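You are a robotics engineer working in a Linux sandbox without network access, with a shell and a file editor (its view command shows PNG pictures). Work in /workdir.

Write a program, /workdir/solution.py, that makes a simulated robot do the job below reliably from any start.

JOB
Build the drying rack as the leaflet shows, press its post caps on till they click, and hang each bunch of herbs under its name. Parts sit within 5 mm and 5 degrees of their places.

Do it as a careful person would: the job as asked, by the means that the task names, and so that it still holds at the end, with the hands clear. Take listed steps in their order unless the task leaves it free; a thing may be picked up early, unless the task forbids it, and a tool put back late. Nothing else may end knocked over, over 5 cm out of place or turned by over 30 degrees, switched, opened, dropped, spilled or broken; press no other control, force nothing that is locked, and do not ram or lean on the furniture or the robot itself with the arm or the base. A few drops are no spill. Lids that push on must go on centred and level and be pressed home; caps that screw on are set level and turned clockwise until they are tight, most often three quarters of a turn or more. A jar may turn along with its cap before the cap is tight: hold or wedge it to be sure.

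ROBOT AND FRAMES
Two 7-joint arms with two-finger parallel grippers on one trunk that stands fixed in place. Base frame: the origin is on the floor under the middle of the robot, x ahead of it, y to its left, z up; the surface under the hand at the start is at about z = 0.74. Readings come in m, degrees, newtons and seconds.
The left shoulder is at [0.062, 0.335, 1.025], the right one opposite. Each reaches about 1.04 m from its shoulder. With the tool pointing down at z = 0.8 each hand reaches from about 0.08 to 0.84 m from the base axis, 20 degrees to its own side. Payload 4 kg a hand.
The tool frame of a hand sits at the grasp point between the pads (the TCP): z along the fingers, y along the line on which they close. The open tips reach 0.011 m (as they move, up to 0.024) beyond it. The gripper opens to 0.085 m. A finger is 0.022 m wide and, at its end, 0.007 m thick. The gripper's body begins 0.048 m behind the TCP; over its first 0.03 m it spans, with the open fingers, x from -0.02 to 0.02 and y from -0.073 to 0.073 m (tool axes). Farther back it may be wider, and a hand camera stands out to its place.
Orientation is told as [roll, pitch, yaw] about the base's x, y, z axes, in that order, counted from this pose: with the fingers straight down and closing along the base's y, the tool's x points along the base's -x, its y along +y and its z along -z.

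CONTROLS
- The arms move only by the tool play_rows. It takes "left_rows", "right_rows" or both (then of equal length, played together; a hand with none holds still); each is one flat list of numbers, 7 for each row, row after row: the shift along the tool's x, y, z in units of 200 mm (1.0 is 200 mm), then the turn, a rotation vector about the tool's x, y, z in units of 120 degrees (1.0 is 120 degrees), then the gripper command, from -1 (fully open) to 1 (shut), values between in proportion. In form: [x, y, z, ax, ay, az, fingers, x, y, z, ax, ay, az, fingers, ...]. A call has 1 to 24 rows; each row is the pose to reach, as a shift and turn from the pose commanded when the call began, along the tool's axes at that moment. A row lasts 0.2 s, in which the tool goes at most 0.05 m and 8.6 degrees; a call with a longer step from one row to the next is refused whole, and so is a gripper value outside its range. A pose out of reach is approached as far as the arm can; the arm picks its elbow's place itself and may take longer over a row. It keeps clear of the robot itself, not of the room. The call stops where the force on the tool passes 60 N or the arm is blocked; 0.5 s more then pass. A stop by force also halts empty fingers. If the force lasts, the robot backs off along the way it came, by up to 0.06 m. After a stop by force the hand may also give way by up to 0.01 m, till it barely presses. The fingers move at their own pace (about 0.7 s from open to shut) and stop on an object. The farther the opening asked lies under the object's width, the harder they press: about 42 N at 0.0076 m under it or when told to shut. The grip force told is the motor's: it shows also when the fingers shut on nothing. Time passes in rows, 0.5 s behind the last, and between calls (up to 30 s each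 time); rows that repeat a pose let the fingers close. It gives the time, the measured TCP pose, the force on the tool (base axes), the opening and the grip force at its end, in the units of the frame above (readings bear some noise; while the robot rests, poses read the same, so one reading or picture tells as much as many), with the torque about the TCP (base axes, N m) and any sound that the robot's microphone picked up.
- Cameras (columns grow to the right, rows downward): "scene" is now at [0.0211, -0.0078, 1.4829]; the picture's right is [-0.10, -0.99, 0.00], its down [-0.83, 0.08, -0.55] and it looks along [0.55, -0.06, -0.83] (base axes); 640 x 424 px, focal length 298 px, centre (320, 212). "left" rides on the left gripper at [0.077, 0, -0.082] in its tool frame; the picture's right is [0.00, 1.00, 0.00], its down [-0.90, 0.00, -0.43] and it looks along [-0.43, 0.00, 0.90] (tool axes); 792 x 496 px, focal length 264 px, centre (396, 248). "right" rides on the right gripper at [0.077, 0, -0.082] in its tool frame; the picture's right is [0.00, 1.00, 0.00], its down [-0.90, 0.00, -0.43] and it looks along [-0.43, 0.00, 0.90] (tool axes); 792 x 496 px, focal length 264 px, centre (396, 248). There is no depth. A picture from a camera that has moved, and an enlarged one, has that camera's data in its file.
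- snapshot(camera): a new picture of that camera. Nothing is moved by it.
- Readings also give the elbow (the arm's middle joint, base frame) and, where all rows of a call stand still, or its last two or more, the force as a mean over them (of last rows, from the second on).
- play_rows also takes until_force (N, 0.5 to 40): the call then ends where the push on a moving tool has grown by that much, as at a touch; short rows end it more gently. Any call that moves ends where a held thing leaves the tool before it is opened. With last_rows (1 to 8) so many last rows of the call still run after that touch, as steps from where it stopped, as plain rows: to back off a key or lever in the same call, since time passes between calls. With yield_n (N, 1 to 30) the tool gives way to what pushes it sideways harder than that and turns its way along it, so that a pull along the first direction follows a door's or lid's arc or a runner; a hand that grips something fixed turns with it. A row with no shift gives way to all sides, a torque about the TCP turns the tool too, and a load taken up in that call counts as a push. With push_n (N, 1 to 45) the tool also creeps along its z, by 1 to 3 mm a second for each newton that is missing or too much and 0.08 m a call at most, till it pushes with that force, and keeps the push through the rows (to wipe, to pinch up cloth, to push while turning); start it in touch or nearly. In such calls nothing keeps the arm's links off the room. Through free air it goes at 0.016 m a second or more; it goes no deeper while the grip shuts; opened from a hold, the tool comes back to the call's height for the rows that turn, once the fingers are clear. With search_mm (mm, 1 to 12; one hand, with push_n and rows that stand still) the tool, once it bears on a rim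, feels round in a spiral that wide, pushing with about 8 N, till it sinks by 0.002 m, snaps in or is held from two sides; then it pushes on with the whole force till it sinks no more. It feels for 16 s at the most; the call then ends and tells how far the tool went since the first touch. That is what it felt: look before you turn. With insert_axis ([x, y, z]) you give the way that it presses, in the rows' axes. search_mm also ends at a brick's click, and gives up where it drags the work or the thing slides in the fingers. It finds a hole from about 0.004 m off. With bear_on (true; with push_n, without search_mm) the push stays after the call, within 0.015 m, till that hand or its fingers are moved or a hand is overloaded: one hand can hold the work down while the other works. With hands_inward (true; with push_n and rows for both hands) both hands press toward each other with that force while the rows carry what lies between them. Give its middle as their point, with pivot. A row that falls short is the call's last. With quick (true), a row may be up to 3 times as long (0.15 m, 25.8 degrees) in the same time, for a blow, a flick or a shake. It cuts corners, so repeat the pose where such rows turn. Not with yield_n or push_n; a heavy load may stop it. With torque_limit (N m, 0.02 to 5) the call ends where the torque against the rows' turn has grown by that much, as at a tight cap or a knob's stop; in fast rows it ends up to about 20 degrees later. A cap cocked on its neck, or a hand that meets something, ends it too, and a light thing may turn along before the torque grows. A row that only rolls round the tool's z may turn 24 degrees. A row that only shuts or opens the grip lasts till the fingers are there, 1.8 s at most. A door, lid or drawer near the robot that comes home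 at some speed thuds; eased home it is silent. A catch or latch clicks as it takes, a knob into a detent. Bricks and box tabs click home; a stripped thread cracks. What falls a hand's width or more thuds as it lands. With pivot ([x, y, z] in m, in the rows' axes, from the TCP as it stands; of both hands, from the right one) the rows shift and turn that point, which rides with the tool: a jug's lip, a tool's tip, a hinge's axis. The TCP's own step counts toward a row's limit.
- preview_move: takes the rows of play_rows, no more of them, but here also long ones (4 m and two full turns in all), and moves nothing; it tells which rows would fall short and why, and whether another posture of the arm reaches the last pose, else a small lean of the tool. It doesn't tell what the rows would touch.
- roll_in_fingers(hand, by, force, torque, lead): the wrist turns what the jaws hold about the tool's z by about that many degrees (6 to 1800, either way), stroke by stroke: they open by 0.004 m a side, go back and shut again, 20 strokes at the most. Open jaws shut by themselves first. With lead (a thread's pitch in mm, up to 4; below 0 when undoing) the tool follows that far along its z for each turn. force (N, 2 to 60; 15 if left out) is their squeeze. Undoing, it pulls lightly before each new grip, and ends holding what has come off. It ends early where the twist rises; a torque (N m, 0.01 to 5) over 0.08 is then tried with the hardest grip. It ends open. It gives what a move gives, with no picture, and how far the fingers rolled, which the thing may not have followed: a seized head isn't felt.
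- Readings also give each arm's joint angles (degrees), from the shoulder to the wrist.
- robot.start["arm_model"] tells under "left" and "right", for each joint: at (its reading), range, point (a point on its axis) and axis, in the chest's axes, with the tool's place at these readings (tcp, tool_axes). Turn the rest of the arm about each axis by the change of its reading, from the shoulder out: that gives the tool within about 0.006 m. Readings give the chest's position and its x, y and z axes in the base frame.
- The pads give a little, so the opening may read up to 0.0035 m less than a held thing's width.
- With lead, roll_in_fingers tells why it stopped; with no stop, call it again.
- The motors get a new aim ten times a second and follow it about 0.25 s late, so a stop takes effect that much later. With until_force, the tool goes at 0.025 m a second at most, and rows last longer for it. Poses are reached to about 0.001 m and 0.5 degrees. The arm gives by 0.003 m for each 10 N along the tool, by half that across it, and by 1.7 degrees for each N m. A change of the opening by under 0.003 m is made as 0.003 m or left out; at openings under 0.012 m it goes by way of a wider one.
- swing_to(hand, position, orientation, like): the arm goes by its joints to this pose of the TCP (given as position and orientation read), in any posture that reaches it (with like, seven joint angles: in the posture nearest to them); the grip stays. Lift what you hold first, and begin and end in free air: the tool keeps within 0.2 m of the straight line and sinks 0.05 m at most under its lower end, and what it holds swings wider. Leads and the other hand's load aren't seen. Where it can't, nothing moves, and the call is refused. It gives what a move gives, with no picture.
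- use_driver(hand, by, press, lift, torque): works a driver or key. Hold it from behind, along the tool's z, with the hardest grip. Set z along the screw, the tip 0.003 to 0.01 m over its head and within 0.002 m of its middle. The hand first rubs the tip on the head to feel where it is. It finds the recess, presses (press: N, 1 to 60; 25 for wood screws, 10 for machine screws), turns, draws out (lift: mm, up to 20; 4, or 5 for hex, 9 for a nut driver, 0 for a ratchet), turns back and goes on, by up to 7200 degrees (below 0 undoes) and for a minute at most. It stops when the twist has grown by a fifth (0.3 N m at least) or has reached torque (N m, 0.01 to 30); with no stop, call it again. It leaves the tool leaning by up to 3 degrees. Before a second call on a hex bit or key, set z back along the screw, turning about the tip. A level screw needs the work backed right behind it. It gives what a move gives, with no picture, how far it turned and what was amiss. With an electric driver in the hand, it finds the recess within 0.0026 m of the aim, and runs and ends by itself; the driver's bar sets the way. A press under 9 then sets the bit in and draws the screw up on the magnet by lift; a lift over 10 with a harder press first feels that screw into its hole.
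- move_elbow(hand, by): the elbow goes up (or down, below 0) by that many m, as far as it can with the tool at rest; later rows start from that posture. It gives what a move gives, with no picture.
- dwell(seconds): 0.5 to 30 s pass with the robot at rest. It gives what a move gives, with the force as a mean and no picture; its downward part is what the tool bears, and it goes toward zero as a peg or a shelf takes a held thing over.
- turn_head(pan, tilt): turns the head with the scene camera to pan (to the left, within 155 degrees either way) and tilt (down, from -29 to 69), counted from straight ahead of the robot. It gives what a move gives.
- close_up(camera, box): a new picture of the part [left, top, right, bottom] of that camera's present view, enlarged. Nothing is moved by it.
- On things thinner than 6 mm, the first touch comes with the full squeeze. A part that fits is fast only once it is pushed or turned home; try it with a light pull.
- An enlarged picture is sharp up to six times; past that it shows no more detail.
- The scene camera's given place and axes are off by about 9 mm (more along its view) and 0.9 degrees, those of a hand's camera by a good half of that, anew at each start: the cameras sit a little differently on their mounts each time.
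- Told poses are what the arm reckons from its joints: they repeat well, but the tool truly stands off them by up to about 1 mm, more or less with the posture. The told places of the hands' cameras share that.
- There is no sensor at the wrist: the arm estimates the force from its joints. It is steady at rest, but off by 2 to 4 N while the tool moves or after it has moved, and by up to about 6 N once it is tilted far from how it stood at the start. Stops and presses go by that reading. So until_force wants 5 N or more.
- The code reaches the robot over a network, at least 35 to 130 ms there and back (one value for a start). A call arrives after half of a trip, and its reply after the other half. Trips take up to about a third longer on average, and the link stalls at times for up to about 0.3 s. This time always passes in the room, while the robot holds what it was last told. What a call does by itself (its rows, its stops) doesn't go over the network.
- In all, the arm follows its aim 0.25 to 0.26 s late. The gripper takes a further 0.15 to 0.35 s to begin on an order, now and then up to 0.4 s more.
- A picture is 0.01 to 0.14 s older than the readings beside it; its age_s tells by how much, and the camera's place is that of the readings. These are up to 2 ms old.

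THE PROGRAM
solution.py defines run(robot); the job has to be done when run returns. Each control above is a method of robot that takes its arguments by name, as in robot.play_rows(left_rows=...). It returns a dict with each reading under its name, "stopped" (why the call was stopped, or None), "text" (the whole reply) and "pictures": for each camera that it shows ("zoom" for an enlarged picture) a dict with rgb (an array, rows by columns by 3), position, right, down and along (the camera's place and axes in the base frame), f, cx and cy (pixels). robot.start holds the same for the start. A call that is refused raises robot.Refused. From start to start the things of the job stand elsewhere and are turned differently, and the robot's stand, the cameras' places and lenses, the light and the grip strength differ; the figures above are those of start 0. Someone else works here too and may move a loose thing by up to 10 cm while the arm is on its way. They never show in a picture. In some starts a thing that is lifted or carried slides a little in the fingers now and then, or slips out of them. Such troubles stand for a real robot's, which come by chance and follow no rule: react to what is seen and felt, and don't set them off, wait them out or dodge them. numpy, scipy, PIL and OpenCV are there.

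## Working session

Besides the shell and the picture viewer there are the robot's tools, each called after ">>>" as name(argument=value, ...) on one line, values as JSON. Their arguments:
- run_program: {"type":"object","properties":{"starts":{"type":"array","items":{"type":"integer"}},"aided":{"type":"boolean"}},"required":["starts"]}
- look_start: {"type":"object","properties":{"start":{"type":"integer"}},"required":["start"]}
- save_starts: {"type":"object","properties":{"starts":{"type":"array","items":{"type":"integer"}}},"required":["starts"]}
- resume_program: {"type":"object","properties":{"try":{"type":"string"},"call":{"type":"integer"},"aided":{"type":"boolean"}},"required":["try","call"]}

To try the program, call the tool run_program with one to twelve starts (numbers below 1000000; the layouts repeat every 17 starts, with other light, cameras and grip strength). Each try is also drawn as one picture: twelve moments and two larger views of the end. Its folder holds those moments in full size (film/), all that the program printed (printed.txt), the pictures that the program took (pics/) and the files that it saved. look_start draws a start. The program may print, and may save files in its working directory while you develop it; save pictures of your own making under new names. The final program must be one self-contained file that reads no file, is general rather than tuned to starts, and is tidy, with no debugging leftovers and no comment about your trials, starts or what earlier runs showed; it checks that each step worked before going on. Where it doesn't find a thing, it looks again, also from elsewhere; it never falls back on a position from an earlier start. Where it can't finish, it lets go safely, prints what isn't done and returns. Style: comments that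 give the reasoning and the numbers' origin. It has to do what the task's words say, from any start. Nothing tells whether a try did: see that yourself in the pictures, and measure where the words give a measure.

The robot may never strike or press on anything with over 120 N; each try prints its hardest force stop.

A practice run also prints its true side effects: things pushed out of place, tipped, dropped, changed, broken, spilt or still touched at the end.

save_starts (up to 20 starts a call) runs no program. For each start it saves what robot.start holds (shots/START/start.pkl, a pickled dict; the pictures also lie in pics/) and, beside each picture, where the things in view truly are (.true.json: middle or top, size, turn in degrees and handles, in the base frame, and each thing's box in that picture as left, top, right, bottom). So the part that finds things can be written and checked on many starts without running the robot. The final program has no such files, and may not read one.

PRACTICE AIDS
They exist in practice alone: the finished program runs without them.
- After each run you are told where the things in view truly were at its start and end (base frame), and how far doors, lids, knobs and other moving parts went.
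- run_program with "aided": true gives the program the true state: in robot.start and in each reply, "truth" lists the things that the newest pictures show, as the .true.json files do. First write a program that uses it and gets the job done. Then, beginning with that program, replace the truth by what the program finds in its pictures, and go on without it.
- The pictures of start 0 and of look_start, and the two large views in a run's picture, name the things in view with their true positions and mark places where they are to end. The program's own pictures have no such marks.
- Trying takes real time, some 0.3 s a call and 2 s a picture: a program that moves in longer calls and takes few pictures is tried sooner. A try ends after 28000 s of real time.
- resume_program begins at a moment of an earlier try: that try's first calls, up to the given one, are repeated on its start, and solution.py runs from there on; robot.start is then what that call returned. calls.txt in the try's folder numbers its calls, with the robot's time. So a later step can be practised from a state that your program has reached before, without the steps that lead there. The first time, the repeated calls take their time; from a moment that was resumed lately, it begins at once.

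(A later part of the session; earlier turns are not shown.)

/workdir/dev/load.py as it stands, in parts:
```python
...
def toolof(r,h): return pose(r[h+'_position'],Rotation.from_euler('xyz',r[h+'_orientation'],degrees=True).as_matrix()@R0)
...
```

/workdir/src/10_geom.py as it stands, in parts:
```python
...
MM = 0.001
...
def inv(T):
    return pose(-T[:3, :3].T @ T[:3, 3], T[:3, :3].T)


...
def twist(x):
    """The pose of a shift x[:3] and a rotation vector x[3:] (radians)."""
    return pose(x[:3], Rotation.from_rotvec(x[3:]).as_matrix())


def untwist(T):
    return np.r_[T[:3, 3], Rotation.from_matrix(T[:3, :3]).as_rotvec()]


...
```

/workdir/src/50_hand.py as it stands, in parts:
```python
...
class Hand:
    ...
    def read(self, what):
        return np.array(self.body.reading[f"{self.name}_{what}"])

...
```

```bash
cd /workdir; cat src/35_find.py
```

```text
# ---------------------------------------------------------------- finding parts on the table

TABLE = 0.74   # the height that the task gives; the survey refines it
LIKELY = 0.47  # parts in plain view score 0.6 to 0.95, and look-alikes under 0.45


def tones(view):
    """The picture as brightness, warmth (red over blue) and green, in logarithms and relative
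    to the table, which cancels the light's strength and cast. The table's colour is the
    commonest one that a camera first sees at table height ahead of the robot."""
    if not hasattr(view, "tones"):
        r, g, b = np.log(view.smooth + 14).transpose(2, 0, 1)
        colour = np.dstack([(r + g + b) / 3, r - b, g - (r + b) / 2])
        if view.camera.table is None:
            points = Plan((0.4, -0.5), (0.9, 0.5), 0.01).points(TABLE)
            sample = view.at(colour, view.project(points[view.shows(points)])[0])
            alike = cdist(sample[::10, 1:], sample[:, 1:]) < 0.06
            view.camera.table = np.median(sample[alike[alike.sum(1).argmax()]], axis=0)
        sample = colour[::3, ::3].reshape(-1, 3)
        sample = sample[sample[:, 0] > np.log(55)]  # the black fingers have no colour to speak of
        table = sample[np.abs(sample[:, 1:] - view.camera.table[1:]).max(1) < 0.06]
        view.tones = colour - (np.median(table, axis=0) if len(table) > 1000 else view.camera.table)
        # Shade moves the table's colour by up to 0.1; the palest flowers lie 0.3 from it.
        view.things = np.clip((np.hypot(view.tones[..., 1], 1.6 * view.tones[..., 2]) - 0.11) / 0.12, 0, 1)
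        view.wood = np.clip((view.tones[..., 1] - 0.25) / 0.2, 0, 1)  # wood is 0.6 to 0.8 warmer
    return view.tones


def colours(views, points, shapes=(), of="tones"):
    """The tones (or the share of things other than bare table) at points, averaged over the
    views that show them; NaN where none does."""
    total, count = 0.0, np.zeros(len(points))
    for view in views:
        tones(view)
        seen = view.shows(points)
        for shape, T in shapes:
            seen[seen] = ~hidden(shape.boxes, apply(inv(T), points[seen]), apply(inv(T), view.eye))
        weight = seen / np.sum((points - view.eye) ** 2, axis=1) ** 2  # near views are the sharper
        values = view.at(getattr(view, of), view.project(points)[0]).reshape(len(points), -1)
        total, count = total + weight[:, None] * values, count + weight
    return total / np.where(count > 0, count, np.nan)[:, None]


def average(values, otherwise):
    values = values[np.isfinite(values).all(1)]
    return values.mean(0) if len(values) >= 3 else np.full(values.shape[1], otherwise)


class Plan:
    """A grid over the table, seen from above: rows along x, columns along y."""

    def __init__(self, lo, hi, cell):
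        self.lo, self.cell = np.array(lo[:2], float), cell
        self.shape = tuple(np.ceil((np.array(hi[:2]) - self.lo) / cell).astype(int) + 1)

    def point(self, index, z=0.0):
        index = np.asarray(index, float)
        return np.concatenate([self.lo + index * self.cell, np.full(index.shape[:-1] + (1,), z)], axis=-1)

    def points(self, z):
        return self.point(np.indices(self.shape).reshape(2, -1).T, z)

    def index(self, points):
        return (np.asarray(points)[..., :2] - self.lo) / self.cell

    def footprint(self, boxes, T, margin=0.0):
        mask = np.zeros(self.shape, np.uint8)
        for lo, hi in boxes:
            corners = apply(T, list(itertools.product(*zip(lo - margin, hi + margin))))
            hull = cv2.convexHull(np.rint(16 * self.index(corners)[:, ::-1]).astype(np.int32))
            cv2.fillConvexPoly(mask, hull, 1, cv2.LINE_8, 4)
        return mask > 0

    def outline(self, kind, T, margin=0.0):
        return binary_fill_holes(self.footprint(kind.bulk, T, margin))


def hull(mask):
    outline = cv2.convexHull(np.argwhere(mask)[:, ::-1].astype(np.int32))
    return cv2.fillConvexPoly(np.zeros(mask.shape, np.uint8), outline, 1) > 0


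def centred(kind, cell):
    """A grid about the origin that holds a part at any turn."""
    half = np.ceil((kind.length / 2 * 1.1 + 0.02) / cell) * cell
    return Plan((-half, -half), (half - cell / 2, half - cell / 2), cell)


def template(kind, T, cell):
    """A part's plan at T as weights: the part sums to 1, a band of table round it to -1."""
    plan = centred(kind, cell)
    inside = plan.footprint(kind.shape.boxes, T, -cell / 3)
    filled = binary_fill_holes(plan.footprint(kind.bulk if kind is not BUNCH else kind.shape.boxes, T))
    gap = distance_transform_edt(~filled) * cell
    band = (gap > 3 * MM) & (gap < 11 * MM)
    return (inside / inside.sum() - band / band.sum()).astype(np.float32)


def candidates(kind, rest, plan, things, level, count):
    """The poses at which a part's plan best matches the map of things, which is NaN off the table."""
    off, things = binary_dilation(np.isnan(things), iterations=3), np.nan_to_num(things, nan=1.0)
    step = 3 if kind.length > 0.2 else 10
    best, yaws = np.full(plan.shape, -1.0, np.float32), np.zeros(plan.shape)
    for yaw in range(0, 360, step):
        score = cv2.filter2D(things, -1, template(kind, turn(Z, yaw) @ rest, plan.cell), borderType=cv2.BORDER_REPLICATE)
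        yaws[score > best] = yaw
        best = np.maximum(best, score)
    found, best[off] = [], -1
    while len(found) < count and best.max() > 0.35:
        index = np.unravel_index(best.argmax(), best.shape)
        found.append(pose(plan.point(index, level)) @ turn(Z, yaws[index]))
        best[plan.outline(kind, found[-1] @ rest, 8 * MM)] = -1
        best[index] = -1
    return found


def lying(kind, T, mm, degrees, height=0.7):
    """The guess for a part that lies on the table. A bunch has no flat face to lie level on."""
    height, tilt = (2.0, 3.0) if kind is BUNCH else (height, 0.15)
    return Guess(kind.shape, T, spread((mm, mm, height), (tilt, tilt, degrees)), pose(apply(T, kind.middle)))


def likeness(kind, T, views, others=()):
    """How well the pictures show this part lying at T, from 0 to 1: it must cover its place
    in its own tone, with bare table about it."""
    rng = np.random.default_rng(0)
    boxes = kind.shape.boxes
    sizes = np.cbrt(np.prod(boxes[:, 1] - boxes[:, 0], axis=1))  # so that pegs and tenons have a say
    picked = boxes[rng.choice(len(boxes), 300, p=sizes / sizes.sum())]
    inner = apply(T, picked[:, 0] + rng.uniform(0.15, 0.85, (300, 3)) * (picked[:, 1] - picked[:, 0]))
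    corners = apply(T, kind.corners)
    plan = Plan(corners.min(0) - 0.012, corners.max(0) + 0.012, 2 * MM)
    gap = distance_transform_edt(~plan.outline(kind, T)) * plan.cell
    band = plan.point(np.argwhere((gap > 3 * MM) & (gap < 8 * MM)), corners[:, 2].min())
    cover = colours(views, inner, others, "things")
    if np.isfinite(cover).mean() < 0.25:
        return 0.0
    about = colours(views, band, list(others) + [(kind.shape, T)], "things" if kind is BUNCH else "wood")
    bare = 1 - average(about, 1.0)[0]
    light, warmth, green = np.nanmedian(colours(views, inner, others), axis=0)
    # Walnut is 0.3 to 0.9 darker than the table, the pale wood about as bright.
    tone = {"dark": light < -0.1 and warmth > 0.35 and green < 0.03, "light": light > -0.3 and warmth > 0.35,
            "herb": stems(T, views) > 0.06}[kind.tone]
    return average(cover, 0.0)[0] * bare * tone


def patch(T, x, y, z):
    """Points that fill a box (ranges in mm) of a part at T."""
    return apply(T, np.array(list(itertools.product(*(np.linspace(*r, 6) for r in (x, y, z))))) * MM)


def stems(T, views):
    """How green a bunch at T is between its twine and its flowers."""
    return average(colours(views, patch(T, (-3, 3), (-3, 3), (-60, -42))), 0.0)[2]


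def flowers(T, views):
    return average(colours(views, patch(T, (-9, 9), (-4, 4), (-100, -78))), 0.0)


def labels(T, views):
    return np.array([average(colours(views, patch(T, peg_x(i) + np.array([-15, 15]), (-6, 6), (RAIL_HEIGHT,) * 2)), 0.0)
                     for i in range(6)])


def settle(kind, T, views, others=(), mm=3.0, degrees=3.0, height=0.7):
    """The fitted pose of a part lying near T, and a score for it from 0 to 1."""
    guess = lying(kind, T, mm, degrees, height)
    fit([guess], views, others)
    return guess.T, likeness(kind, guess.T, views, others) * (0.5 + 0.5 * guess.share)


def spot(kind, rests, views, plan, things, level, others, count):
    """The poses of up to count parts of a kind, the likeliest first. things is the map of what
    is still unexplained, and others are the (shape, pose) of the parts already known."""
    found = []
    for rest in rests:
        for place in candidates(kind, rest, plan, things, level, count + 2):
            # Plans hardly tell a post's foot from its top, or a cap's mouth from its dome.
            yaws = {POST: (0, 180), RAIL: (0, 180), CAP: range(0, 360, 45)}.get(kind, (0,))
            degrees = 1.5 if kind.length > 0.2 else 15 if kind is CAP else 5
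            tries = [settle(kind, place @ turn(Z, yaw) @ rest, views, others, 3.0, degrees)[::-1] for yaw in yaws]
            found.append(max(tries, key=lambda t: t[0]))
    note(kind.name, np.array(sorted((f[0] for f in found), reverse=True)))  # dev
    distinct = []
    for score, T in sorted(found, key=lambda t: -t[0]):
        middle = apply(T, kind.middle)
        if score > LIKELY and all(np.linalg.norm(apply(U, kind.middle) - middle) > 0.02 for U in distinct):
            distinct.append(T)
    return distinct[:count]


def reconcile(views, points):
    """For each hand's camera, the turn about its TCP that makes the views agree best on where
    among these points things lie. It is rough, but unlike edges it has no false rests."""
    cameras = list(dict.fromkeys(v.camera for v in views))
    seen = np.array([v.shows(points, 10) for v in views])
    blurred = [cv2.GaussianBlur(v.things, (0, 0), 2.5) for v in views]

    def turns(x):
        return {c: inv(c.on_tool) @ twist(np.r_[0, 0, 0, r]) @ c.on_tool for c, r in zip(cameras, x.reshape(-1, 3))}

    def mismatch(x):
        maps = np.array([v.at(b, v.project(points, v.T @ turns(x)[v.camera])[0]) for v, b in zip(views, blurred)])
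        return (maps - (maps * seen).sum(0) / np.maximum(seen.sum(0), 1))[seen]

    x, step = np.zeros(3 * len(cameras)), np.radians(0.2)
    for _ in range(8):
        J = np.array([mismatch(x + e) - mismatch(x - e) for e in step * np.eye(len(x))]).T / (2 * step)
        x -= np.linalg.lstsq(J, mismatch(x), rcond=None)[0]
    return turns(x)


def calibrate_on_pads(view, tool, opening):
    """The shift of a hand's camera that lays the pads where it sees them. Its place is told to
    about 3 mm across its view and 6 mm along it."""
    tries = [Guess(pad_shape(opening), pose(view.T[:3, 2] * depth * MM) @ tool, spread(3, 0), tool) for depth in (-12, -6, 0, 6, 12)]
    for pads in tries:
        fit([pads], [view])
    pads = max(tries, key=lambda g: g.share)
    pads.sigma = spread(1, 0) + 1e-6
    fit([pads], [view])
    note("pads", pads.share, (pads.T - tool)[:3, 3] / MM)  # dev
    return inv(view.T) @ tool @ inv(pads.T) @ view.T
```

```bash
cd /workdir; cat dev/n.sh; ls runs | tail -8; dev/n.sh 016_start9 0 400 | cut -c1-220 | tail -90
```

```text
#!/bin/bash
# n.sh run [from] [count]: notes without the routine lines
grep -vE ' rows |CHECKPOINT|camera |pads |rough |^\[[0-9]+ [0-9]+s\] (screen|base|rail|post|bunch|key|cap) \[' runs/$1/notes.txt | sed -E 's/ +/ /g; s/\[ /[/g' | cut -c1-${W:-150} | tail -n +${2:-1} | head -${3:-60}
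012_start0
013_start0
014_start0
015_start0
016_start0
016_start1
016_start7
016_start9
[289 433s] measure 1 0.91 0.71 [-0.05 0.08 0.33 0.01 0.17 -0.07] [0.77 -0.19 -0.08 0.03 0.03 0.05] [0. 0. 0.]
[289 433s] aim 12.0 [-1.11 -0.25 -0.56]
[294 438s] measure 1 0.91 0.75 [-0.14 -0.02 0.24 -0.03 0.16 -0.01] [-0.02 0.28 0.09 0.01 -0.02 0.14] [0. 0. 0.]
[294 438s] aim 4.0 [-0.42 0.38 0.73]
[300 446s] pushed 20.0 27.18 [-1.6 0.9 -1.3]
[301 446s] measure 1 0.9 0.72 [-0.06 0.05 0.11 0.02 0.14 -0.01] [0.13 -0.09 0.15 -0.01 0.01 0.07] [0. 0. 0.]
[301 446s] reach 22.0 26.74 [-0.43 1.67 -26.74]
[302 448s] pushed 20.0 27.95 [-3. 1. 0.3]
[303 448s] measure 1 0.88 0.76 [-0.03 -0. 0.06 0. 0.1 -0. ] [-0.11 -0.15 0.06 -0. 0.01 -0.02] [0. 0. 0.]
[303 448s] reach 22.0 27.56 [-0.94 1.34 -27.56]
[305 450s] measure 1 0.89 0.76 [-0.16 0.07 0.15 -0. 0. -0.04] [-0.37 0.27 -0.17 -0. -0. 0.1 ] [0. 0. 0.]
[310 455s] measure 1 0.89 0.77 [-0.08 -0.08 0.16 -0.07 0.09 0.02] [0.17 -0.21 0.12 0.01 0.01 -0.02] [0. 0. 0.]
[310 455s] aim 12.0 [0.07 -1.04 0.59]
[313 458s] measure 1 0.91 0.77 [-0.1 -0.05 0.03 -0.06 0.09 0.01] [0.29 -0.09 0.04 -0.01 -0.03 -0.02] [0. 0. 0.]
[313 458s] aim 4.0 [-0.73 0.02 0.38]
[319 466s] pushed 20.0 28.04 [-0.3 -3.1 -0.5]
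[320 466s] measure 1 0.9 0.72 [-0.03 0.01 0.06 0. 0.1 -0. ] [0.09 -0.03 -0.08 -0.01 0.02 0. ] [0. 0. 0.]
[320 466s] reach 22.0 27.64 [-0.74 1.05 -27.64]
[321 469s] pushed 20.0 27.59 [-2. -1.3 1.4]
[322 469s] measure 1 0.92 0.77 [-0.04 0. 0.08 0. 0.06 0. ] [-0.32 0.02 -0. 0.01 0.01 -0.03] [0. 0. 0.]
[322 469s] reach 22.0 27.16 [-0.32 1.64 -27.15]
[324 471s] measure 1 0.89 0.7 [-0.08 -0.01 0.13 -0.01 0.03 0. ] [-0.05 0.05 -0.09 -0.01 -0.01 0.09] [0. 0. 0.]
[329 476s] measure 1 0.89 0.81 [-0.06 0.01 0.03 -0.02 0.05 -0.02] [0.04 -0.01 0.07 0.01 0.02 0.02] [0. 0. 0.]
[329 476s] aim 12.0 [-1.01 0.09 0.81]
[334 480s] measure 1 0.91 0.72 [-0.06 -0.01 -0.02 -0.02 0.06 -0.02] [0.02 0.03 -0.41 0. -0.03 -0.04] [0. 0. 0.]
[334 480s] aim 4.0 [-0.94 0.79 0.24]
[339 485s] measure 1 0.89 0.73 [-0.05 -0.02 -0.05 -0.01 0.05 0. ] [0.07 0.08 0.39 -0.02 -0.01 -0.06] [0. 0. 0.]
[339 485s] aim 4.0 [0.5 0.63 1.34]
[345 493s] pushed 20.0 27.97 [-0.1 -0.5 0. ]
[346 493s] measure 1 0.92 0.73 [-0.02 0.02 0.03 -0.08 0.5 0.14] [0.02 0.05 -0.07 -0.01 0.01 -0.04] [0. 0. 0.]
[346 493s] reach 22.0 27.42 [-0.6 2.04 -27.42]
[347 496s] pushed 20.0 27.49 [-1.1 -0.1 -2.5]
[348 496s] measure 1 0.92 0.75 [-0.02 -0.03 0.04 -0.02 0.14 0.03] [-0.27 0.01 0.04 0.01 0.01 0.02] [0. 0. 0.]
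[348 496s] reach 22.0 26.94 [-0.41 2.74 -26.94]
[350 498s] measure 1 0.92 0.7 [-0.26 -0.04 0.04 -0.07 -0.09 -0. ] [-0.04 -0.01 0.13 0.01 0.01 -0.06] [0. 0. 0.]
[355 503s] measure 1 0.88 0.73 [-0.16 0. 0.15 -0.03 0.15 -0.06] [0.26 -0.31 -0.34 0.01 -0.01 0.06] [0. 0. 0.]
[355 503s] aim 12.0 [-0.67 -0.37 0.1 ]
[361 511s] pushed 20.0 29.08 [-2.6 -1.4 0.4]
[362 511s] measure 1 0.9 0.69 [0.02 0.18 -0.04 0.04 0.22 -0.03] [0.01 0.5 0.19 -0. -0.01 -0.1 ] [0. 0. 0.]
[362 511s] reach 22.0 28.32 [-0.97 1.3 -28.32]
[363 514s] TROUBLE the left post won't go home
[364 515s] watch 70 None
[365 515s] measure 1 0.92 0.68 [-0.18 -0.1 -0.08 0.03 0.13 0.05] [-0.64 -0.55 -0.2 -0.05 -0.01 -0.2 ] [0. 0. 0.]
[370 520s] measure 1 0.87 0.69 [-0.05 -0. 0.09 -0.03 0.11 -0.02] [0.36 0.32 0.06 0.04 0.01 0.13] [0. 0. 0.]
[370 520s] aim 12.0 [0.3 0.31 0.39]
[376 528s] pushed 20.0 31.78 [0.4 -0.7 0. ]
[377 528s] measure 1 0.88 0.7 [-0.16 -0.04 0.14 -0.01 0.17 -0.03] [0.26 -0.08 0.1 -0.01 -0.01 0.02] [0. 0. 0.]
[377 528s] reach 22.0 31.32 [-0.57 -0.4 -31.32]
[379 531s] measure 1 0.88 0.78 [-0.24 -0.02 0.15 0.06 0.02 0.06] [-0.83 -0.12 0.19 -0.01 -0.01 -0.05] [0. 0. 0.]
[384 536s] measure 1 0.9 0.69 [0.02 -0.02 0.22 -0.02 0.19 -0.04] [0.67 0.17 -0.17 0.01 0.01 0.09] [0. 0. 0.]
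[384 536s] aim 12.0 [-0.57 -0.42 0.77]
[387 538s] measure 1 0.9 0.7 [0.04 -0.01 0.21 -0.01 0.01 -0.03] [0.1 -0.27 0.2 0. 0.01 0.04] [0. 0. 0.]
[387 538s] aim 4.0 [-0.42 -0.38 0.84]
[392 543s] measure 1 0.88 0.73 [0.08 0.04 0.2 0. -0.03 -0.05] [0.02 0.01 -0.01 0.01 -0.02 -0. ] [0. 0. 0.]
[392 543s] aim 4.0 [-0.54 -0.82 0.68]
[398 551s] pushed 20.0 28.07 [-1. -1.2 0.7]
[399 551s] measure 1 0.86 0.79 [0.12 0.12 -0.25 -0.02 0.33 0.04] [0.07 0.5 0.12 0. 0.01 0.03] [0. 0. 0.]
[399 551s] reach 22.0 27.89 [-0.43 1.97 -27.89]
[400 553s] pushed 20.0 19.55 [0.4 -2.7 -0.2]
[401 553s] measure 1 0.89 0.75 [0.11 -0.06 -0.22 -0.03 0.26 0.03] [0.15 -0.18 -0.27 0.01 -0.02 -0.03] [0. 0. 0.]
[401 553s] reach 22.0 19.16 [0.07 3.23 -19.16]
[402 557s] pushed -2.0 1.71 [-0.6 -5.1 4.2]
[403 557s] measure 1 0.86 0.71 [0.2 0.03 -0.4 0.02 0.66 -0.06] [0.17 -0.01 0.27 -0.02 -0.02 -0.03] [0. 0. 0.]
[403 557s] reach 0.0 0.99 [-0.37 2.35 -0.99]
[406 562s] holds the left post 1.0 0.71 [0. 0.09 0.18 0.16 0.27 0.04]
[406 562s] aside rail 3 4.07 [0.48 0.01 0.75]
[413 579s] confirm rail 0.93 [-0.82 0.28 0.11 -0.01 -0.08 -0.03]
[413 579s] fill the right post left 3.86 [0.34 0.03 0.75]
[413 579s] swing left 3 [19.2 46. -28.9 84.6 24.8 55.6 6.3] to [70.37 62.7 12. 62.12 11.68 94.94 -150.77] 1.7
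[420 593s] confirm post 0.97 [-0.35 -1.03 0.82 -0.06 -0.01 0. ]
[423 599s] took post 20.2 43.1 [3.2 4.1 -3.1]
[424 599s] confirm post 0.97 [-0.38 -0.92 0.44 -0.17 0.02 0. ]
[429 615s] watch 70 [0.12 0.95 -0.28]
[431 615s] measure 2 0.78 0.6 [0.11 -0.03 2.81 0.64 -0.06 0.64] [-1.23 -1.62 0.76 -0.04 -0.02 0.07] [-0.58 -0.01 -0.04]
[437 621s] measure 2 0.86 0.64 [-0.11 -0.07 -0.12 -0.4 0.12 -0.31] [-0.16 -0.05 0.16 -0.02 -0.02 -0.06] [-0.51 -0. 0.03]
[437 621s] aim 12.0 [1.07 -0.61 -0.54]
[443 626s] measure 2 0.84 0.58 [0.04 -0.01 0.03 -0.03 -0.06 -0.01] [-0.05 0.22 -0.08 0.02 0. 0.02] [-0.43 0.07 0.12]
[443 626s] aim 4.0 [1.15 0.36 0.15]
[449 632s] measure 2 0.84 0.57 [-0.13 0.1 0.05 -0. 0.03 -0.11] [-0.12 -0.14 0.34 -0.07 -0.02 0. ] [-0.51 0.09 0.23]
[449 632s] aim 4.0 [0.34 -0.8 0.24]
[453 638s] pushed 20.0 19.96 [2.7 2.2 -0.9]
[455 638s] measure 2 0.83 0.64 [-0.22 -0.09 0.03 -0.2 0.02 0.01] [0.1 0.23 -0.2 0.03 0.03 0.02] [-0.5 0.13 0.36]
[455 638s] reach 22.0 20.51 [-0.19 0.17 -20.51]
[456 644s] pushed -2.0 0.2 [2.7 0.1 3. ]
[458 644s] measure 2 0.87 0.62 [0.09 -0.01 -0.29 0.07 -0.02 0.14] [0.07 -0.13 0.09 -0. 0. -0.12] [-0.62 0.18 0.49]
[458 644s] reach 0.0 0.23 [-0.5 0.4 -0.23]
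[462 649s] holds the right post 0.88 0.67 [0.41 0.25 -0.97 -0.06 0.11 -0.42]
[462 649s] fill the lower left key right 1.47 [0.52 -0.45 0.75]
[466 661s] confirm key 0.0 [0.77 0.31 0.07 -0.03 0. 0.14]
[466 661s] TROUBLE the key is not where it lay
```

```bash
cd /workdir; dev/n.sh 016_start1 0 400 | cut -c1-200 | tail -75; cat dev/replay.py dev/t_h.py dev/build.py
```

```text
[2 1s] swing right 2 [0.4 35.8 44.5 69.5 -24.4 83.8 -139.1] to [98.43 11.39 115.71 105.27 -10.41 79.89 -160.42] 1.31
[18 52s] lettering 1.13
[18 52s] fill the left post left 3.17 [0.34 -0.03 0.75]
[18 52s] swing left 2 [37.4 38.3 -20.6 102.9 65.6 35.2 83.2] to [61.84 47.15 -0.48 78.58 13.47 73.54 -151.4 ] 0.83
[25 71s] confirm post 0.99 [-0.75 1.25 0.43 0. 0.01 -0. ]
[29 78s] took post 20.1 31.3 [-0.1 -0.2 -0.3]
[30 78s] confirm post 0.98 [-0.54 1.13 0.25 0.11 0.03 -0. ]
[32 85s] swing right 2 [77.8 -39.3 67.4 100.2 36.1 95.7 -56.9] to [60.31 38.43 -7.52 105.56 80.36 47.88 49.99] 0.29
[35 93s] watch 68 [-0.14 0.94 -0.3 ]
[37 93s] measure 2 0.91 0.43 [0.24 0.05 1.04 -0.01 0.04 -0.04] [-2.07 1.44 -0.53 -0.43 0.05 -0.3 ] [1.64 0.11 0.51]
[43 100s] measure 2 0.92 0.49 [-0.13 -0.02 -0.24 0.22 -0. 0.08] [-0.13 -0.59 -0.11 0.08 -0.01 0.04] [1.72 0.12 0.64]
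[43 100s] aim 12.0 [-2.85 -0.72 1.09]
[48 105s] measure 2 0.91 0.57 [-0.12 0.01 -0.12 -0.01 0.01 -0.01] [-0. -0.25 0.65 -0.02 -0. 0.07] [1.78 0.19 0.86]
[48 105s] aim 4.0 [-1.73 -0.78 2.4 ]
[54 111s] measure 2 0.94 0.57 [-0.03 0.01 -0.2 -0.03 0.03 -0.02] [-0.07 -0.2 0.16 -0.02 -0.01 0.08] [1.82 0.3 1.06]
[54 111s] aim 4.0 [-1.83 -0.68 1.52]
[58 118s] pushed 20.0 19.37 [-2.5 1.9 4. ]
[60 118s] measure 2 0.96 0.57 [0. -0.04 0.05 0.03 -0.02 -0.04] [0.21 0.28 -0.13 0.08 0.03 -0.02] [1.78 0.4 1.21]
[60 118s] reach 22.0 17.99 [-0.09 -0.31 -17.99]
[61 124s] pushed -2.0 1.19 [-2.2 2.3 4.8]
[63 124s] measure 2 0.93 0.55 [-0.14 -0.19 0.01 -0.08 0.04 0.01] [-0.08 0.2 -0.15 -0.02 -0.06 0.1 ] [1.74 0.28 1.25]
[63 124s] reach 0.0 -0.2 [0.03 -0.29 0.2 ]
[67 129s] holds the left post 0.95 0.6 [-0.11 -0.05 -0.24 0.02 0.12 0.03]
[67 129s] fill the right post right 3.28 [0.28 -0.06 0.75]
[71 139s] confirm post 0.99 [-0.44 -0.19 0.81 -0.02 0. -0. ]
[75 147s] took post 20.1 30.0 [2.1 -0.9 -0.3]
[76 147s] confirm post 0.98 [-0.53 0.35 0.34 -0. 0.03 -0. ]
[82 168s] watch 68 [0.1 0.95 -0.29]
[84 168s] measure 2 0.75 0.58 [0.39 -0.05 0.58 0.54 -0.23 0.13] [1.51 0.63 0.25 -0.15 0.05 0.43] [-0.49 -0.16 0.13]
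[90 174s] measure 2 0.87 0.54 [0.05 -0. 0.34 0.18 0.03 0.01] [0.47 -2.6 -0.74 0.05 0.02 -0.06] [-0.54 -0.18 0.15]
[90 174s] aim 12.0 [-2.52 -0.11 -0.15]
[96 180s] measure 2 0.92 0.58 [0.03 0.05 -0.42 -0.21 -0.1 -0.06] [-0.62 0.56 0.47 -0.01 -0.05 0.48] [-0.58 -0.19 0.16]
[96 180s] aim 4.0 [0.62 1.34 -0.45]
[102 186s] measure 2 0.86 0.53 [-0.03 0.02 -0. -0.02 0.07 -0.03] [0.02 0.21 -0.04 0.01 0.01 0.06] [-0.56 -0.11 0.15]
[102 186s] aim 4.0 [-0.52 0.03 -0.83]
[107 194s] pushed 20.0 19.74 [5.5 -2.3 0. ]
[109 194s] measure 2 0.85 0.52 [0.29 -0.02 0.13 -0.09 -0.04 -0. ] [0.42 -0.2 0.21 -0.07 0.05 -0.73] [-0.69 -0.47 0.09]
[109 194s] reach 22.0 19.44 [-0.13 0.02 -19.44]
[110 199s] pushed -2.0 -0.78 [6.2 -1.1 2.8]
[112 199s] measure 2 0.91 0.61 [0.19 0.02 -0.04 -0.11 -0.01 -0.07] [-0.22 -0.32 0.23 0.06 -0.01 -0.22] [-0.6 -0.49 0.17]
[112 199s] reach 0.0 -1.06 [-0.07 0.07 1.06]
[116 204s] holds the right post 0.91 0.62 [0.08 0.13 -0.82 0.25 -0.15 0.74]
[116 204s] fill the lower left key right 1.45 [0.53 -0.5 0.75]
[122 222s] confirm key 0.0 [-0.63 0.36 -0.36 -0.06 -0.01 -0.58]
[122 222s] TROUBLE the key is not where it lay
[125 228s] fill the lower left key right 1.26 [0.65 -0.47 0.75]
[128 235s] confirm key 0.94 [-0.58 -0.08 -0.48 -0.06 0.01 0.13]
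[131 241s] took key 20.1 31.0 [0.1 1.9 0.7]
[132 241s] confirm key 0.96 [-0.05 0.4 -0.28 -0.08 0.02 0.45]
[135 252s] watch 25 [0.95 0.14 -0.29]
[137 252s] measure 2 0.8 0.77 [0.61 -0.14 -0.16 -0.7 -0.26 0.66] [0.86 1.03 -1.49 -0.01 0.02 0.33] [-0.15 -0.09 0.86]
[140 257s] measure 2 0.72 0.85 [-0.04 0.25 -0.03 0.31 0.12 0.28] [-0.26 -0.29 0.39 -0.08 -0. -0.22] [-0.29 -0.18 1. ]
[140 257s] aim 12.0 [-0.38 0.4 0.45]
[143 264s] pushed 33.0 33.72 [-2.3 0.8 -0.7]
[145 264s] measure 2 0.81 0.9 [-0.56 -0.3 0.67 -0.64 -0.54 -0.2 ] [0.1 -0.16 0.19 0.11 0. 0.03] [-0.34 -0.15 1.09]
[145 264s] reach 35.0 32.22 [31.83 -5.04 -0.07]
[146 271s] pushed -2.0 -0.39 [-1.6 1.3 -1.5]
[148 271s] measure 2 0.79 0.54 [-0.3 -0.04 0.22 0.14 0.48 0.84] [-0.41 1.09 -1.33 -0.2 -0.28 0.2 ] [-0.41 -0.21 0.96]
[148 271s] reach 0.0 -0.06 [0.07 0.92 -0.87]
[152 277s] holds the lower left key 0.89 0.89 [0.41 -1.2 -0.72 2.29 0.75 0.12]
[152 277s] fill the lower right key right 1.79 [0.53 -0.5 0.75]
[156 287s] confirm key 0.0 [0.82 -0.01 -0.56 -0.06 0. -0.28]
[156 287s] TROUBLE the key is not where it lay
[159 293s] fill the lower right key right 1.84 [0.53 -0.5 0.75]
[162 298s] confirm key 0.0 [0.62 -0.11 -0.42 -0.06 0.01 -0.08]
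[162 298s] TROUBLE the key is not where it lay
[165 304s] fill the lower right key right 1.84 [0.53 -0.5 0.75]
[168 310s] confirm key 0.0 [0.89 -0.23 -0.5 -0.06 0.01 -0.21]
[168 310s] TROUBLE the key is not where it lay
[171 315s] fill the lower right key right 1.84 [0.53 -0.51 0.75]
[174 321s] confirm key 0.0 [0.47 -0.41 -0.57 -0.06 0.01 -0.09]
[174 321s] TROUBLE the key is not where it lay
[177 326s] fill the lower right key right 1.83 [0.53 -0.5 0.75]
[180 332s] confirm key 0.0 [0.71 -0.2 -0.48 -0.06 0.03 -0.15]
[180 332s] TROUBLE the key is not where it lay
exec(open('/workdir/dev/load.py').read())
import os
def note(*a): print(*[round(float(x),2) if isinstance(x,(float,np.floating)) else x for x in a],flush=True)
class End(Exception): pass
def load_run(d):
    start,L=pickle.load(open(d+'/log.pkl','rb'))
    for k,p in start['pictures'].items(): p['rgb']=cv2.imread(f'{d}/pics/000_{k}.png')[:,:,::-1]
    files=[f for f in sorted(glob.glob(d+'/pics/*.png')) if '/000_' not in f]; i=0
    for n,kw,r in L:
        for p in r.get('pictures',{}).values(): p['file']=files[i]; i+=1
    return start,L
class Replay:
    class Refused(Exception): pass
    def __init__(s,d): s.start,s.L=load_run(d); s.i=0
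    def __getattr__(s,name):
        def f(**kw):
            if s.i>=len(s.L): raise End('log ends')
            n,k,r=s.L[s.i]; s.i+=1
            if n!=name: raise End(f'call {s.i}: {name} but log has {n}')
            if 'refused' in r: raise s.Refused(r['refused'])
            r=dict(r); r['pictures']={a:dict(p,rgb=cv2.imread(p['file'])[:,:,::-1]) for a,p in r['pictures'].items()}
            return r
        return f
def all_views(d):
    """every picture of a run as a View, with the body's state at that moment"""
    R=Replay(d); body=Body(R); out=[]
    for n,kw,r in R.L:
        if 'refused' in r: R.i+=1; continue
        if n in('snapshot','close_up'):
            cam=body.scene if kw['camera']=='scene' else body.hands[kw['camera']=='right'].camera
            rep=body.call(n); p=list(rep['pictures'].values())[0]
            if cam.hand: cam.hand.tool=camera_pose(p)@inv(cam.told)
            v=View(cam,p,np.eye(4),cam.blocked()); v.tool=cam.hand.tool if cam.hand else None; v.width=cam.hand.width if cam.hand else None; v.call=R.i; out.append(v)
        else: body.call(n)
    return body,out
def pictures_of(d):
    """call number -> picture (with rgb), also for resumed runs"""
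    start,L=pickle.load(open(d+'/log.pkl','rb'))
    files=sorted(glob.glob(d+'/pics/*.png')); n=sum(len(r.get('pictures',{})) for _,_,r in L); files=files[len(files)-n:]
    base=min(int(f.split('_')[-1][:-4]) for f in glob.glob(d+'/state_*.pkl')) if not os.path.exists(d+'/pics/000_scene.png') else 0
    pics={}; i=0
    for k,(n,kw,r) in enumerate(L):
        for p in r.get('pictures',{}).values():
            p['file']=files[i]; p['camera']=kw.get('camera'); pics[k+base+1]=p; i+=1
    return pics
def view_of(b,p):
    p['rgb']=cv2.imread(p['file'])[:,:,::-1]
    cam=b.body.scene if p['camera']=='scene' else b.hands[p['camera']=='right'].camera
    v=View(cam,p,cam.mount); v.tool=camera_pose(p)@inv(cam.told); return v
exec(open('/workdir/dev/replay.py').read())
d,h,a,b=sys.argv[1],sys.argv[2],int(sys.argv[3]),int(sys.argv[4])
s,L=pickle.load(open(d+'/log.pkl','rb')); prev=None
for i,(n,kw,r) in enumerate(L[:b],1):
    if 'time' not in r: continue
    T=toolof(r,h)
    if i>=a and h+'_rows' in kw:
        row=np.array(kw[h+'_rows']).reshape(-1,7); x=row[-1]
        print(i,len(row),'cmd',x[:3]*200,x[3:6]*120,'got',untwist(inv(prev)@T)/spread(1,1),np.array(r[h+'_joint angles']))
    prev=T
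"""build.py clean | dev [stop=N] [resume=runs/X/state_N.pkl] [extra.py]"""
import sys,glob,re,os
src=''.join(open(f).read() for f in sorted(glob.glob('/workdir/src/[0-9]*.py')))
if sys.argv[1]=='clean':
    src=''.join(l for l in src.splitlines(True) if not l.rstrip().endswith('# dev')).rstrip()+'\n'
    assert 'note(' not in src and 'checkpoint' not in src
else:
    cfg={}
    for f in sys.argv[2:]:
        if f.startswith('stop='): cfg['stop']=int(f[5:])
        elif f.startswith('troubles='): cfg['troubles']=int(f[9:])
        elif f.startswith('resume='): cfg['resume']=os.path.abspath(f[7:]); assert os.path.exists(cfg['resume'])
        else: src+='\n\n'+open(f).read()
    src+=f'\n\n_CFG={cfg}\n'+open('/workdir/dev/state.py').read()+open('/workdir/dev/tail.py').read()
compile(src,'solution.py','exec')
open('/workdir/solution.py','w').write(src); print(len(src.splitlines()),'lines')
```

```bash
cd /workdir; python3 dev/t_h.py runs/016_start1 left 36 62 | cut -c1-200; python3 dev/t_h.py runs/016_start1 right 84 108 | cut -c1-200; python3 dev/t_h.py runs/016_start9 left 324 362 | cut -c1-200; cat dev/load.py
```

```text
38 6 cmd [23.83  0.59  9.03] [0. 0. 0.] got [23.93  0.32  9.4   0.1   0.    0.  ] [-21.9  63.2 -34.1  76.  -39.7  66.6 -57.2]
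39 2 cmd [ 1.92  1.82 -1.21] [0. 0. 0.] got [ 1.29  2.28 -1.26  0.    0.    0.  ] [-21.8  63.5 -33.9  75.3 -39.6  67.  -57.4]
40 2 cmd [ 0.63 -0.46  0.05] [0. 0. 0.] got [ 1.13 -0.92  0.4  -0.1   0.1   0.  ] [-21.9  63.5 -33.9  75.6 -39.6  66.8 -57.2]
41 2 cmd [-0.61  0.35 -0.16] [0. 0. 0.] got [-0.98  1.04 -0.24  0.1  -0.1  -0.  ] [-21.8  63.5 -33.9  75.4 -39.6  67.  -57.3]
44 3 cmd [ 5.93 -2.74  3.7 ] [0. 0. 0.] got [ 5.92 -3.16  3.18  0.    0.    0.  ] [-21.9  63.8 -33.9  76.2 -39.7  66.3 -56.5]
45 3 cmd [ 2.23  2.03 -0.08] [0. 0. 0.] got [2.45 1.92 0.37 0.   0.   0.  ] [-21.8  64.2 -33.8  75.7 -39.6  66.4 -56.5]
46 2 cmd [-0.22  0.1  -0.45] [0. 0. 0.] got [-0.14  0.08 -0.18 -0.1   0.1   0.  ] [-21.8  64.2 -33.8  75.7 -39.6  66.4 -56.5]
49 3 cmd [-2.62 -1.58  0.02] [0. 0. 0.] got [-3.1  -1.41 -0.62  0.09 -0.    0.04] [-21.9  63.8 -33.8  76.  -39.7  66.4 -56.6]
50 2 cmd [2.42 1.1  0.43] [0. 0. 0.] got [ 2.51  1.06  0.76  0.01 -0.1  -0.04] [-21.8  64.1 -33.7  75.7 -39.6  66.4 -56.5]
51 2 cmd [ 0.03  0.13 -0.52] [0. 0. 0.] got [ 0.42 -0.06 -1.02 -0.1  -0.   -0.  ] [-21.8  64.2 -33.7  75.7 -39.6  66.5 -56.5]
52 2 cmd [-0.39  0.08  0.5 ] [0. 0. 0.] got [-0.91  0.28  0.89  0.09  0.1   0.04] [-21.7  64.1 -33.7  75.7 -39.6  66.4 -56.5]
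55 2 cmd [-1.77 -1.7   0.28] [0. 0. 0.] got [-1.82 -1.51 -0.07  0.    0.    0.  ] [-21.8  63.8 -33.8  76.1 -39.8  66.3 -56.5]
56 2 cmd [ 2.11  1.15 -0.  ] [0. 0. 0.] got [ 2.31  0.96 -0.07  0.01 -0.1  -0.04] [-21.8  64.1 -33.7  75.8 -39.7  66.4 -56.4]
57 2 cmd [-0.09  0.27 -0.12] [0. 0. 0.] got [-0.18  0.   -0.08 -0.1   0.1   0.  ] [-21.8  64.1 -33.7  75.8 -39.7  66.4 -56.4]
58 10 cmd [12.91  0.1   5.53] [0. 0. 0.] got [13.31  0.03  6.29  0.27 -0.1  -0.35] [-21.4  65.6 -33.3  75.4 -39.5  66.1 -55.8]
61 14 cmd [18.34  0.01  7.96] [0. 0. 0.] got [16.87  0.06  7.09  0.08  0.    0.08] [-21.2  67.5 -32.9  75.2 -39.4  65.3 -54.2]
85 6 cmd [27.6  -1.29  5.69] [-1.2   0.18  0.05] got [28.18 -0.88  5.74 -1.12  0.1   0.18] [-31.5  56.2 -16.9  98.4 -63.3  71.1 -30.8]
86 2 cmd [-0.6  -0.01 -0.25] [0. 0. 0.] got [-1.16 -0.   -0.31  0.   -0.   -0.03] [-31.5  56.  -16.9  98.4 -63.3  71.2 -30.9]
87 2 cmd [0.56 0.05 0.06] [0. 0. 0.] got [0.1  0.   0.03 0.   0.   0.  ] [-31.5  56.1 -16.9  98.4 -63.3  71.2 -30.9]
88 2 cmd [0.46 0.05 0.04] [0. 0. 0.] got [ 1.08 -0.11  0.2   0.    0.    0.  ] [-31.5  56.2 -16.9  98.4 -63.3  71.1 -30.8]
91 3 cmd [7.98 2.51 1.69] [0. 0. 0.] got [7.81 2.7  1.73 0.   0.   0.  ] [-31.6  57.  -16.8  98.8 -63.3  70.7 -29.7]
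92 2 cmd [ 0.05  0.19 -0.35] [0. 0. 0.] got [ 0.2  -0.31 -0.74  0.    0.    0.  ] [-31.7  57.1 -16.8  98.7 -63.2  70.8 -29.7]
93 2 cmd [-0.15  0.5   0.39] [0. 0. 0.] got [0.24 1.44 1.01 0.   0.   0.  ] [-31.7  57.  -16.8  99.  -63.3  70.6 -29.5]
94 2 cmd [-0.39 -0.94 -0.62] [0. 0. 0.] got [-0.72 -1.49 -1.55 -0.1  -0.   -0.03] [-31.7  57.  -16.8  98.7 -63.2  70.8 -29.8]
97 2 cmd [ 0.07 -0.43  1.48] [0. 0. 0.] got [-0.15  0.33  1.69  0.1   0.    0.03] [-31.6  57.  -16.8  98.8 -63.4  70.7 -29.7]
98 2 cmd [-0.11 -0.39 -0.07] [0. 0. 0.] got [ 0.09 -1.1   0.07 -0.1   0.   -0.  ] [-31.5  57.1 -16.8  98.6 -63.3  70.7 -29.8]
99 2 cmd [-0.2   0.63 -0.14] [0. 0. 0.] got [ 0.32  0.99 -0.05  0.    0.    0.  ] [-31.6  57.  -16.8  98.8 -63.4  70.7 -29.7]
100 2 cmd [-0.52 -0.36 -0.09] [0. 0. 0.] got [-1.05 -1.32 -0.31  0.1  -0.   -0.03] [-31.5  57.  -16.8  98.5 -63.3  70.8 -29.9]
103 2 cmd [0.81 0.52 0.17] [0. 0. 0.] got [ 1.17  1.21  0.25 -0.1   0.    0.03] [-31.6  57.1 -16.8  98.7 -63.4  70.7 -29.7]
104 2 cmd [-0.61 -0.44  0.11] [0. 0. 0.] got [-0.99  0.01 -0.16  0.   -0.   -0.03] [-31.6  56.9 -16.8  98.7 -63.4  70.7 -29.8]
105 2 cmd [ 0.38 -0.4   0.27] [0. 0. 0.] got [ 0.02 -1.07  1.09 -0.    0.    0.03] [-31.4  57.  -16.9  98.6 -63.4  70.6 -29.8]
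106 2 cmd [ 0.36  0.62 -0.82] [0. 0. 0.] got [ 0.52  0.43 -1.17  0.1  -0.   -0.03] [-31.6  57.  -16.8  98.6 -63.3  70.7 -29.8]
107 10 cmd [13.36  0.36  3.99] [0. 0. 0.] got [13.77  0.22  3.48 -0.01  0.    0.05] [-31.5  58.8 -16.6  98.3 -63.4  70.2 -28.4]
import pickle,sys,glob,time,json
for f in sorted(glob.glob('/workdir/src/[1-9]*.py')): exec(compile(open(f).read(),f,'exec'))
sys.path.insert(0,'/workdir/dev'); from mont import mont
np.set_printoptions(suppress=True,precision=2,linewidth=170)
R0=np.diag([-1.,1,-1])
def toolof(r,h): return pose(r[h+'_position'],Rotation.from_euler('xyz',r[h+'_orientation'],degrees=True).as_matrix()@R0)
def overlay(v,items,scale=1):
    im=np.clip(255*(v.smooth[:,:,::-1]/255)**0.8,0,255).astype(np.uint8).copy()
    if scale!=1: im=cv2.resize(im,None,fx=scale,fy=scale,interpolation=cv2.INTER_CUBIC)
    for s,T in items:
        e=Edges(v,s,T,1.5*MM,[o for o in items if o[1] is not T])
        if not len(e.uv): continue
        p,w=e.nearest(0*e.step,0.35*MM)
        for uv,ww in zip(e.uv,w): cv2.circle(im,tuple(int(round(((c+.5)*scale-.5)*16)) for c in uv),16,(0,255,0) if ww>.25 else (0,0,255),-1,cv2.LINE_AA,4)
    return im
exec(open('/workdir/dev/state.py').read())
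```

```bash
cd /workdir; cat > dev/t_e.py <<'E'
exec(open('/workdir/dev/replay.py').read())
d,h,a,b=sys.argv[1],sys.argv[2],int(sys.argv[3]),int(sys.argv[4])
s,L=pickle.load(open(d+'/log.pkl','rb')); C=None; prevq=None
for i,(n,kw,r) in enumerate(L[:b],1):
    if 'time' not in r: continue
    T=toolof(r,h); q=np.array(r[h+'_joint angles'])
    if i>=a and h+'_rows' in kw and C is not None:
        row=np.array(kw[h+'_rows']).reshape(-1,7); x=row[-1]
        C=C@twist(np.r_[x[:3]*.2,np.radians(x[3:6]*120)])
        print(i,len(row),'cmd',x[:3]*200,'e',(T[:3,3]-C[:3,3])/MM,untwist(inv(C)@T)[3:]*57.3,'dq',q-prevq, 'uf' if 'until_force' in kw else '',r['stopped'] and 'STOP')
        if r['stopped']: C=T
    elif i<a: C=T
    prevq=q
E
python3 dev/t_e.py runs/016_start1 right 85 112 | cut -c1-200; python3 dev/t_e.py runs/016_start9 right 324 362 | cut -c1-200
```

```text
85 6 cmd [27.6  -1.29  5.69] e [-0.41 -0.04 -0.58] [ 0.07 -0.07  0.13] dq [ 0.6  3.8  0.8 -1.9  1.2 -0.2  1.4]  None
86 2 cmd [-0.6  -0.01 -0.25] e [-0.41  0.05 -0.02] [ 0.08 -0.07  0.1 ] dq [ 0.  -0.2  0.   0.   0.   0.1 -0.1]  None
87 2 cmd [0.56 0.05 0.06] e [-0.36  0.13  0.44] [ 0.08 -0.07  0.1 ] dq [0.  0.1 0.  0.  0.  0.  0. ]  None
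88 2 cmd [0.46 0.05 0.04] e [-0.2   0.11 -0.21] [ 0.08 -0.07  0.1 ] dq [ 0.   0.1  0.   0.   0.  -0.1  0.1]  None
91 3 cmd [7.98 2.51 1.69] e [-0.38  0.23 -0.06] [ 0.08 -0.07  0.1 ] dq [-0.1  0.8  0.1  0.4  0.  -0.4  1.1]  None
92 2 cmd [ 0.05  0.19 -0.35] e [ 0.05 -0.25 -0.1 ] [ 0.08 -0.07  0.1 ] dq [-0.1  0.1  0.  -0.1  0.1  0.1  0. ]  None
93 2 cmd [-0.15  0.5   0.39] e [-0.81  0.37 -0.64] [ 0.08 -0.07  0.1 ] dq [ 0.  -0.1  0.   0.3 -0.1 -0.2  0.2]  None
94 2 cmd [-0.39 -0.94 -0.62] e [-0.37 -0.51 -0.09] [-0.02 -0.07  0.08] dq [ 0.   0.   0.  -0.3  0.1  0.2 -0.3]  None
97 2 cmd [ 0.07 -0.43  1.48] e [-1.09 -0.15  0.07] [ 0.08 -0.07  0.1 ] dq [ 0.1  0.   0.   0.1 -0.2 -0.1  0.1]  None
98 2 cmd [-0.11 -0.39 -0.07] e [-0.37 -0.16 -0.16] [-0.02 -0.07  0.1 ] dq [ 0.1  0.1  0.  -0.2  0.1  0.  -0.1]  None
99 2 cmd [-0.2   0.63 -0.14] e [-0.73 -0.17 -0.69] [-0.02 -0.07  0.1 ] dq [-0.1 -0.1  0.   0.2 -0.1  0.   0.1]  None
100 2 cmd [-0.52 -0.36 -0.09] e [ 0.21 -0.37 -0.12] [ 0.08 -0.07  0.08] dq [ 0.1  0.   0.  -0.3  0.1  0.1 -0.2]  None
103 2 cmd [0.81 0.52 0.17] e [-0.47 -0.3  -0.49] [-0.02 -0.07  0.1 ] dq [-0.1  0.1  0.   0.2 -0.1 -0.1  0.2]  None
104 2 cmd [-0.61 -0.44  0.11] e [-0.94 -0.4  -0.05] [-0.02 -0.07  0.08] dq [ 0.  -0.2  0.   0.   0.   0.  -0.1]  None
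105 2 cmd [ 0.38 -0.4   0.27] e [-0.16  0.39  0.08] [-0.02 -0.07  0.1 ] dq [ 0.2  0.1 -0.1 -0.1  0.  -0.1  0. ]  None
106 2 cmd [ 0.36  0.62 -0.82] e [-0.03 -0.02  0.02] [ 0.08 -0.07  0.08] dq [-0.2  0.   0.1  0.   0.1  0.1  0. ]  None
107 10 cmd [13.36  0.36  3.99] e [ 0.03 -0.61 -0.24] [ 0.07 -0.07  0.13] dq [ 0.1  1.8  0.2 -0.3 -0.1 -0.5  1.4] uf None
110 15 cmd [20.69  0.2   5.6 ] e [ 0.05 -0.51  1.19] [-0.02 -0.07  0.1 ] dq [ 0.2  2.6  0.3 -0.6  0.  -0.7  1.8] uf None
325 3 cmd [ 2.9  -0.01  1.69] e [-0.22 -0.17 -0.04] [-0.01  0.    0.05] dq [ 0.   0.3 -0.1  0.1 -0.1 -0.1  0.3]  None
326 2 cmd [ 0.44 -0.74  0.18] e [ 0.23 -0.1   0.03] [-0.01  0.    0.05] dq [-0.1  0.1  0.  -0.3  0.   0.  -0.1]  None
327 2 cmd [0.07 0.46 0.02] e [-0.62 -0.13 -0.1 ] [0. 0. 0.] dq [ 0.1 -0.1  0.   0.3  0.  -0.1  0.2]  None
328 2 cmd [-0.08 -0.74 -0.12] e [-0.26 -0.05 -0.53] [-0.01  0.    0.05] dq [-0.1  0.1  0.  -0.3  0.   0.1 -0.2]  None
330 3 cmd [6.16 1.01 3.7 ] e [-0.37 -0.17 -0.14] [-0.01  0.    0.05] dq [ 0.   0.5 -0.2  0.4 -0.2 -0.4  0.9]  None
331 2 cmd [ 0.73 -0.82  0.21] e [-0.31  0.2   0.5 ] [0. 0. 0.] dq [-0.1  0.1  0.  -0.3  0.1  0.  -0.2]  None
332 2 cmd [ 0.73  0.21 -0.01] e [-0.05  0.49 -0.37] [-0.01  0.    0.05] dq [ 0.   0.2 -0.1  0.  -0.1  0.   0.2]  None
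333 2 cmd [-0.63  0.19 -0.64] e [ 0.21 -0.24 -0.43] [0. 0. 0.] dq [ 0.  -0.2  0.1  0.1  0.1  0.1  0. ]  None
335 2 cmd [-0.65  0.84  0.66] e [ 0.05 -0.13  0.32] [0. 0. 0.] dq [ 0.1 -0.1 -0.1  0.2  0.  -0.2  0. ]  None
336 2 cmd [ 1.31 -0.72  0.53] e [-0.59  0.16  0.02] [0. 0. 0.] dq [ 0.   0.1  0.   0.  -0.1  0.   0.1]  None
337 2 cmd [-0.08 -0.6  -0.46] e [0.07 0.45 0.42] [0. 0. 0.] dq [-0.1  0.1  0.  -0.3  0.1  0.1 -0.2]  None
338 2 cmd [0.45 0.69 0.01] e [-0.97 -0.16 -0.07] [-0.01  0.    0.05] dq [ 0.  -0.1 -0.1  0.5 -0.1 -0.1  0.3]  None
340 2 cmd [-1.45 -0.57 -0.16] e [-0.56 -0.39 -0.12] [-0.01  0.    0.05] dq [ 0.  -0.1  0.1 -0.3  0.1  0.1 -0.2]  None
341 2 cmd [ 0.3  -0.34  0.44] e [-0.18 -0.16 -0.34] [0.09 0.   0.05] dq [ 0.   0.2  0.  -0.3  0.   0.  -0.2]  None
342 2 cmd [-0.11  0.54 -0.26] e [-0.96  0.28  0.34] [0. 0. 0.] dq [ 0.  -0.2 -0.1  0.3  0.  -0.1  0.1]  None
343 2 cmd [ 0.85 -0.75 -0.13] e [-0.36 -0.59 -0.29] [-0.01  0.    0.05] dq [-0.1  0.2  0.  -0.2  0.1  0.1  0. ]  None
344 9 cmd [11.23  0.43  7.32] e [-0.1  -1.67  7.79] [-0.14  0.2   0.14] dq [ 0.   0.5 -0.1 -0.1  0.1 -0.2  0.2] uf STOP
345 6 cmd [ 6.24 -0.18  5.28] e [ 0.3  -0.66  8.02] [-0.11  0.2   0.05] dq [ 0.1  0.   0.  -0.3  0.3  0.  -0.5] uf STOP
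347 6 cmd [5.42 0.35 5.49] e [ 0.3  -2.15  6.92] [ 0.1  0.1 -0. ] dq [-0.1 -0.1 -0.1  0.2  0.1 -0.2  0.1] uf STOP
349 7 cmd [-15.69   0.01  -8.95] e [-0.38  0.33  0.74] [ 0.01 -0.1  -0.05] dq [ 0.1 -1.6  0.  -0.1  0.6  0.6 -1.6]  None
351 3 cmd [4.02 0.79 1.75] e [-0.66  0.19  0.3 ] [ 0.12 -0.29 -0.25] dq [-0.7  0.5 -0.9  1.2 -1.2 -0.5  2.7]  None
352 2 cmd [ 0.07 -0.53 -0.28] e [-0.21  0.4  -0.38] [ 0.21 -0.29 -0.21] dq [-0.1  0.2  0.  -0.3  0.   0.1 -0.1]  None
353 2 cmd [-0.53  0.49 -0.46] e [-0.14  0.21  0.23] [ 0.12 -0.29 -0.25] dq [ 0.  -0.2  0.   0.2  0.   0.   0. ]  None
354 2 cmd [0.45 0.03 0.46] e [-0.1   0.12  0.46] [ 0.21 -0.29 -0.21] dq [ 0.   0.  -0.1  0.   0.  -0.1  0. ]  None
356 3 cmd [7.09 0.8  3.49] e [-0.31 -0.18 -0.15] [ 0.21 -0.29 -0.21] dq [-0.1  0.6 -0.2  0.4 -0.2 -0.3  1. ]  None
357 2 cmd [-0.15 -0.52  0.53] e [-0.67  0.13 -0.23] [ 0.21 -0.29 -0.21] dq [ 0.1  0.1  0.  -0.1  0.  -0.1  0. ]  None
358 2 cmd [ 0.09 -0.32 -0.35] e [-0.93  0.33 -0.11] [ 0.12 -0.29 -0.25] dq [0. 0. 0. 0. 0. 0. 0.]  None
359 2 cmd [ 0.22 -0.26 -0.16] e [-0.62 -0.26 -0.4 ] [ 0.21 -0.29 -0.21] dq [-0.1  0.   0.  -0.1  0.   0.1 -0.1]  None
360 10 cmd [11.78  0.44  7.03] e [ 0.07 -1.18  8.42] [-0.03  0.12 -0.07] dq [ 0.   0.5  0.1 -0.5  0.5  0.  -0.3] uf STOP
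361 6 cmd [6.7  0.04 5.87] e [ 0.69 -1.34  8.99] [-0.   -0.3   0.01] dq [-0.2  0.2 -0.3 -0.2 -0.1  0.1  0. ] uf STOP
```

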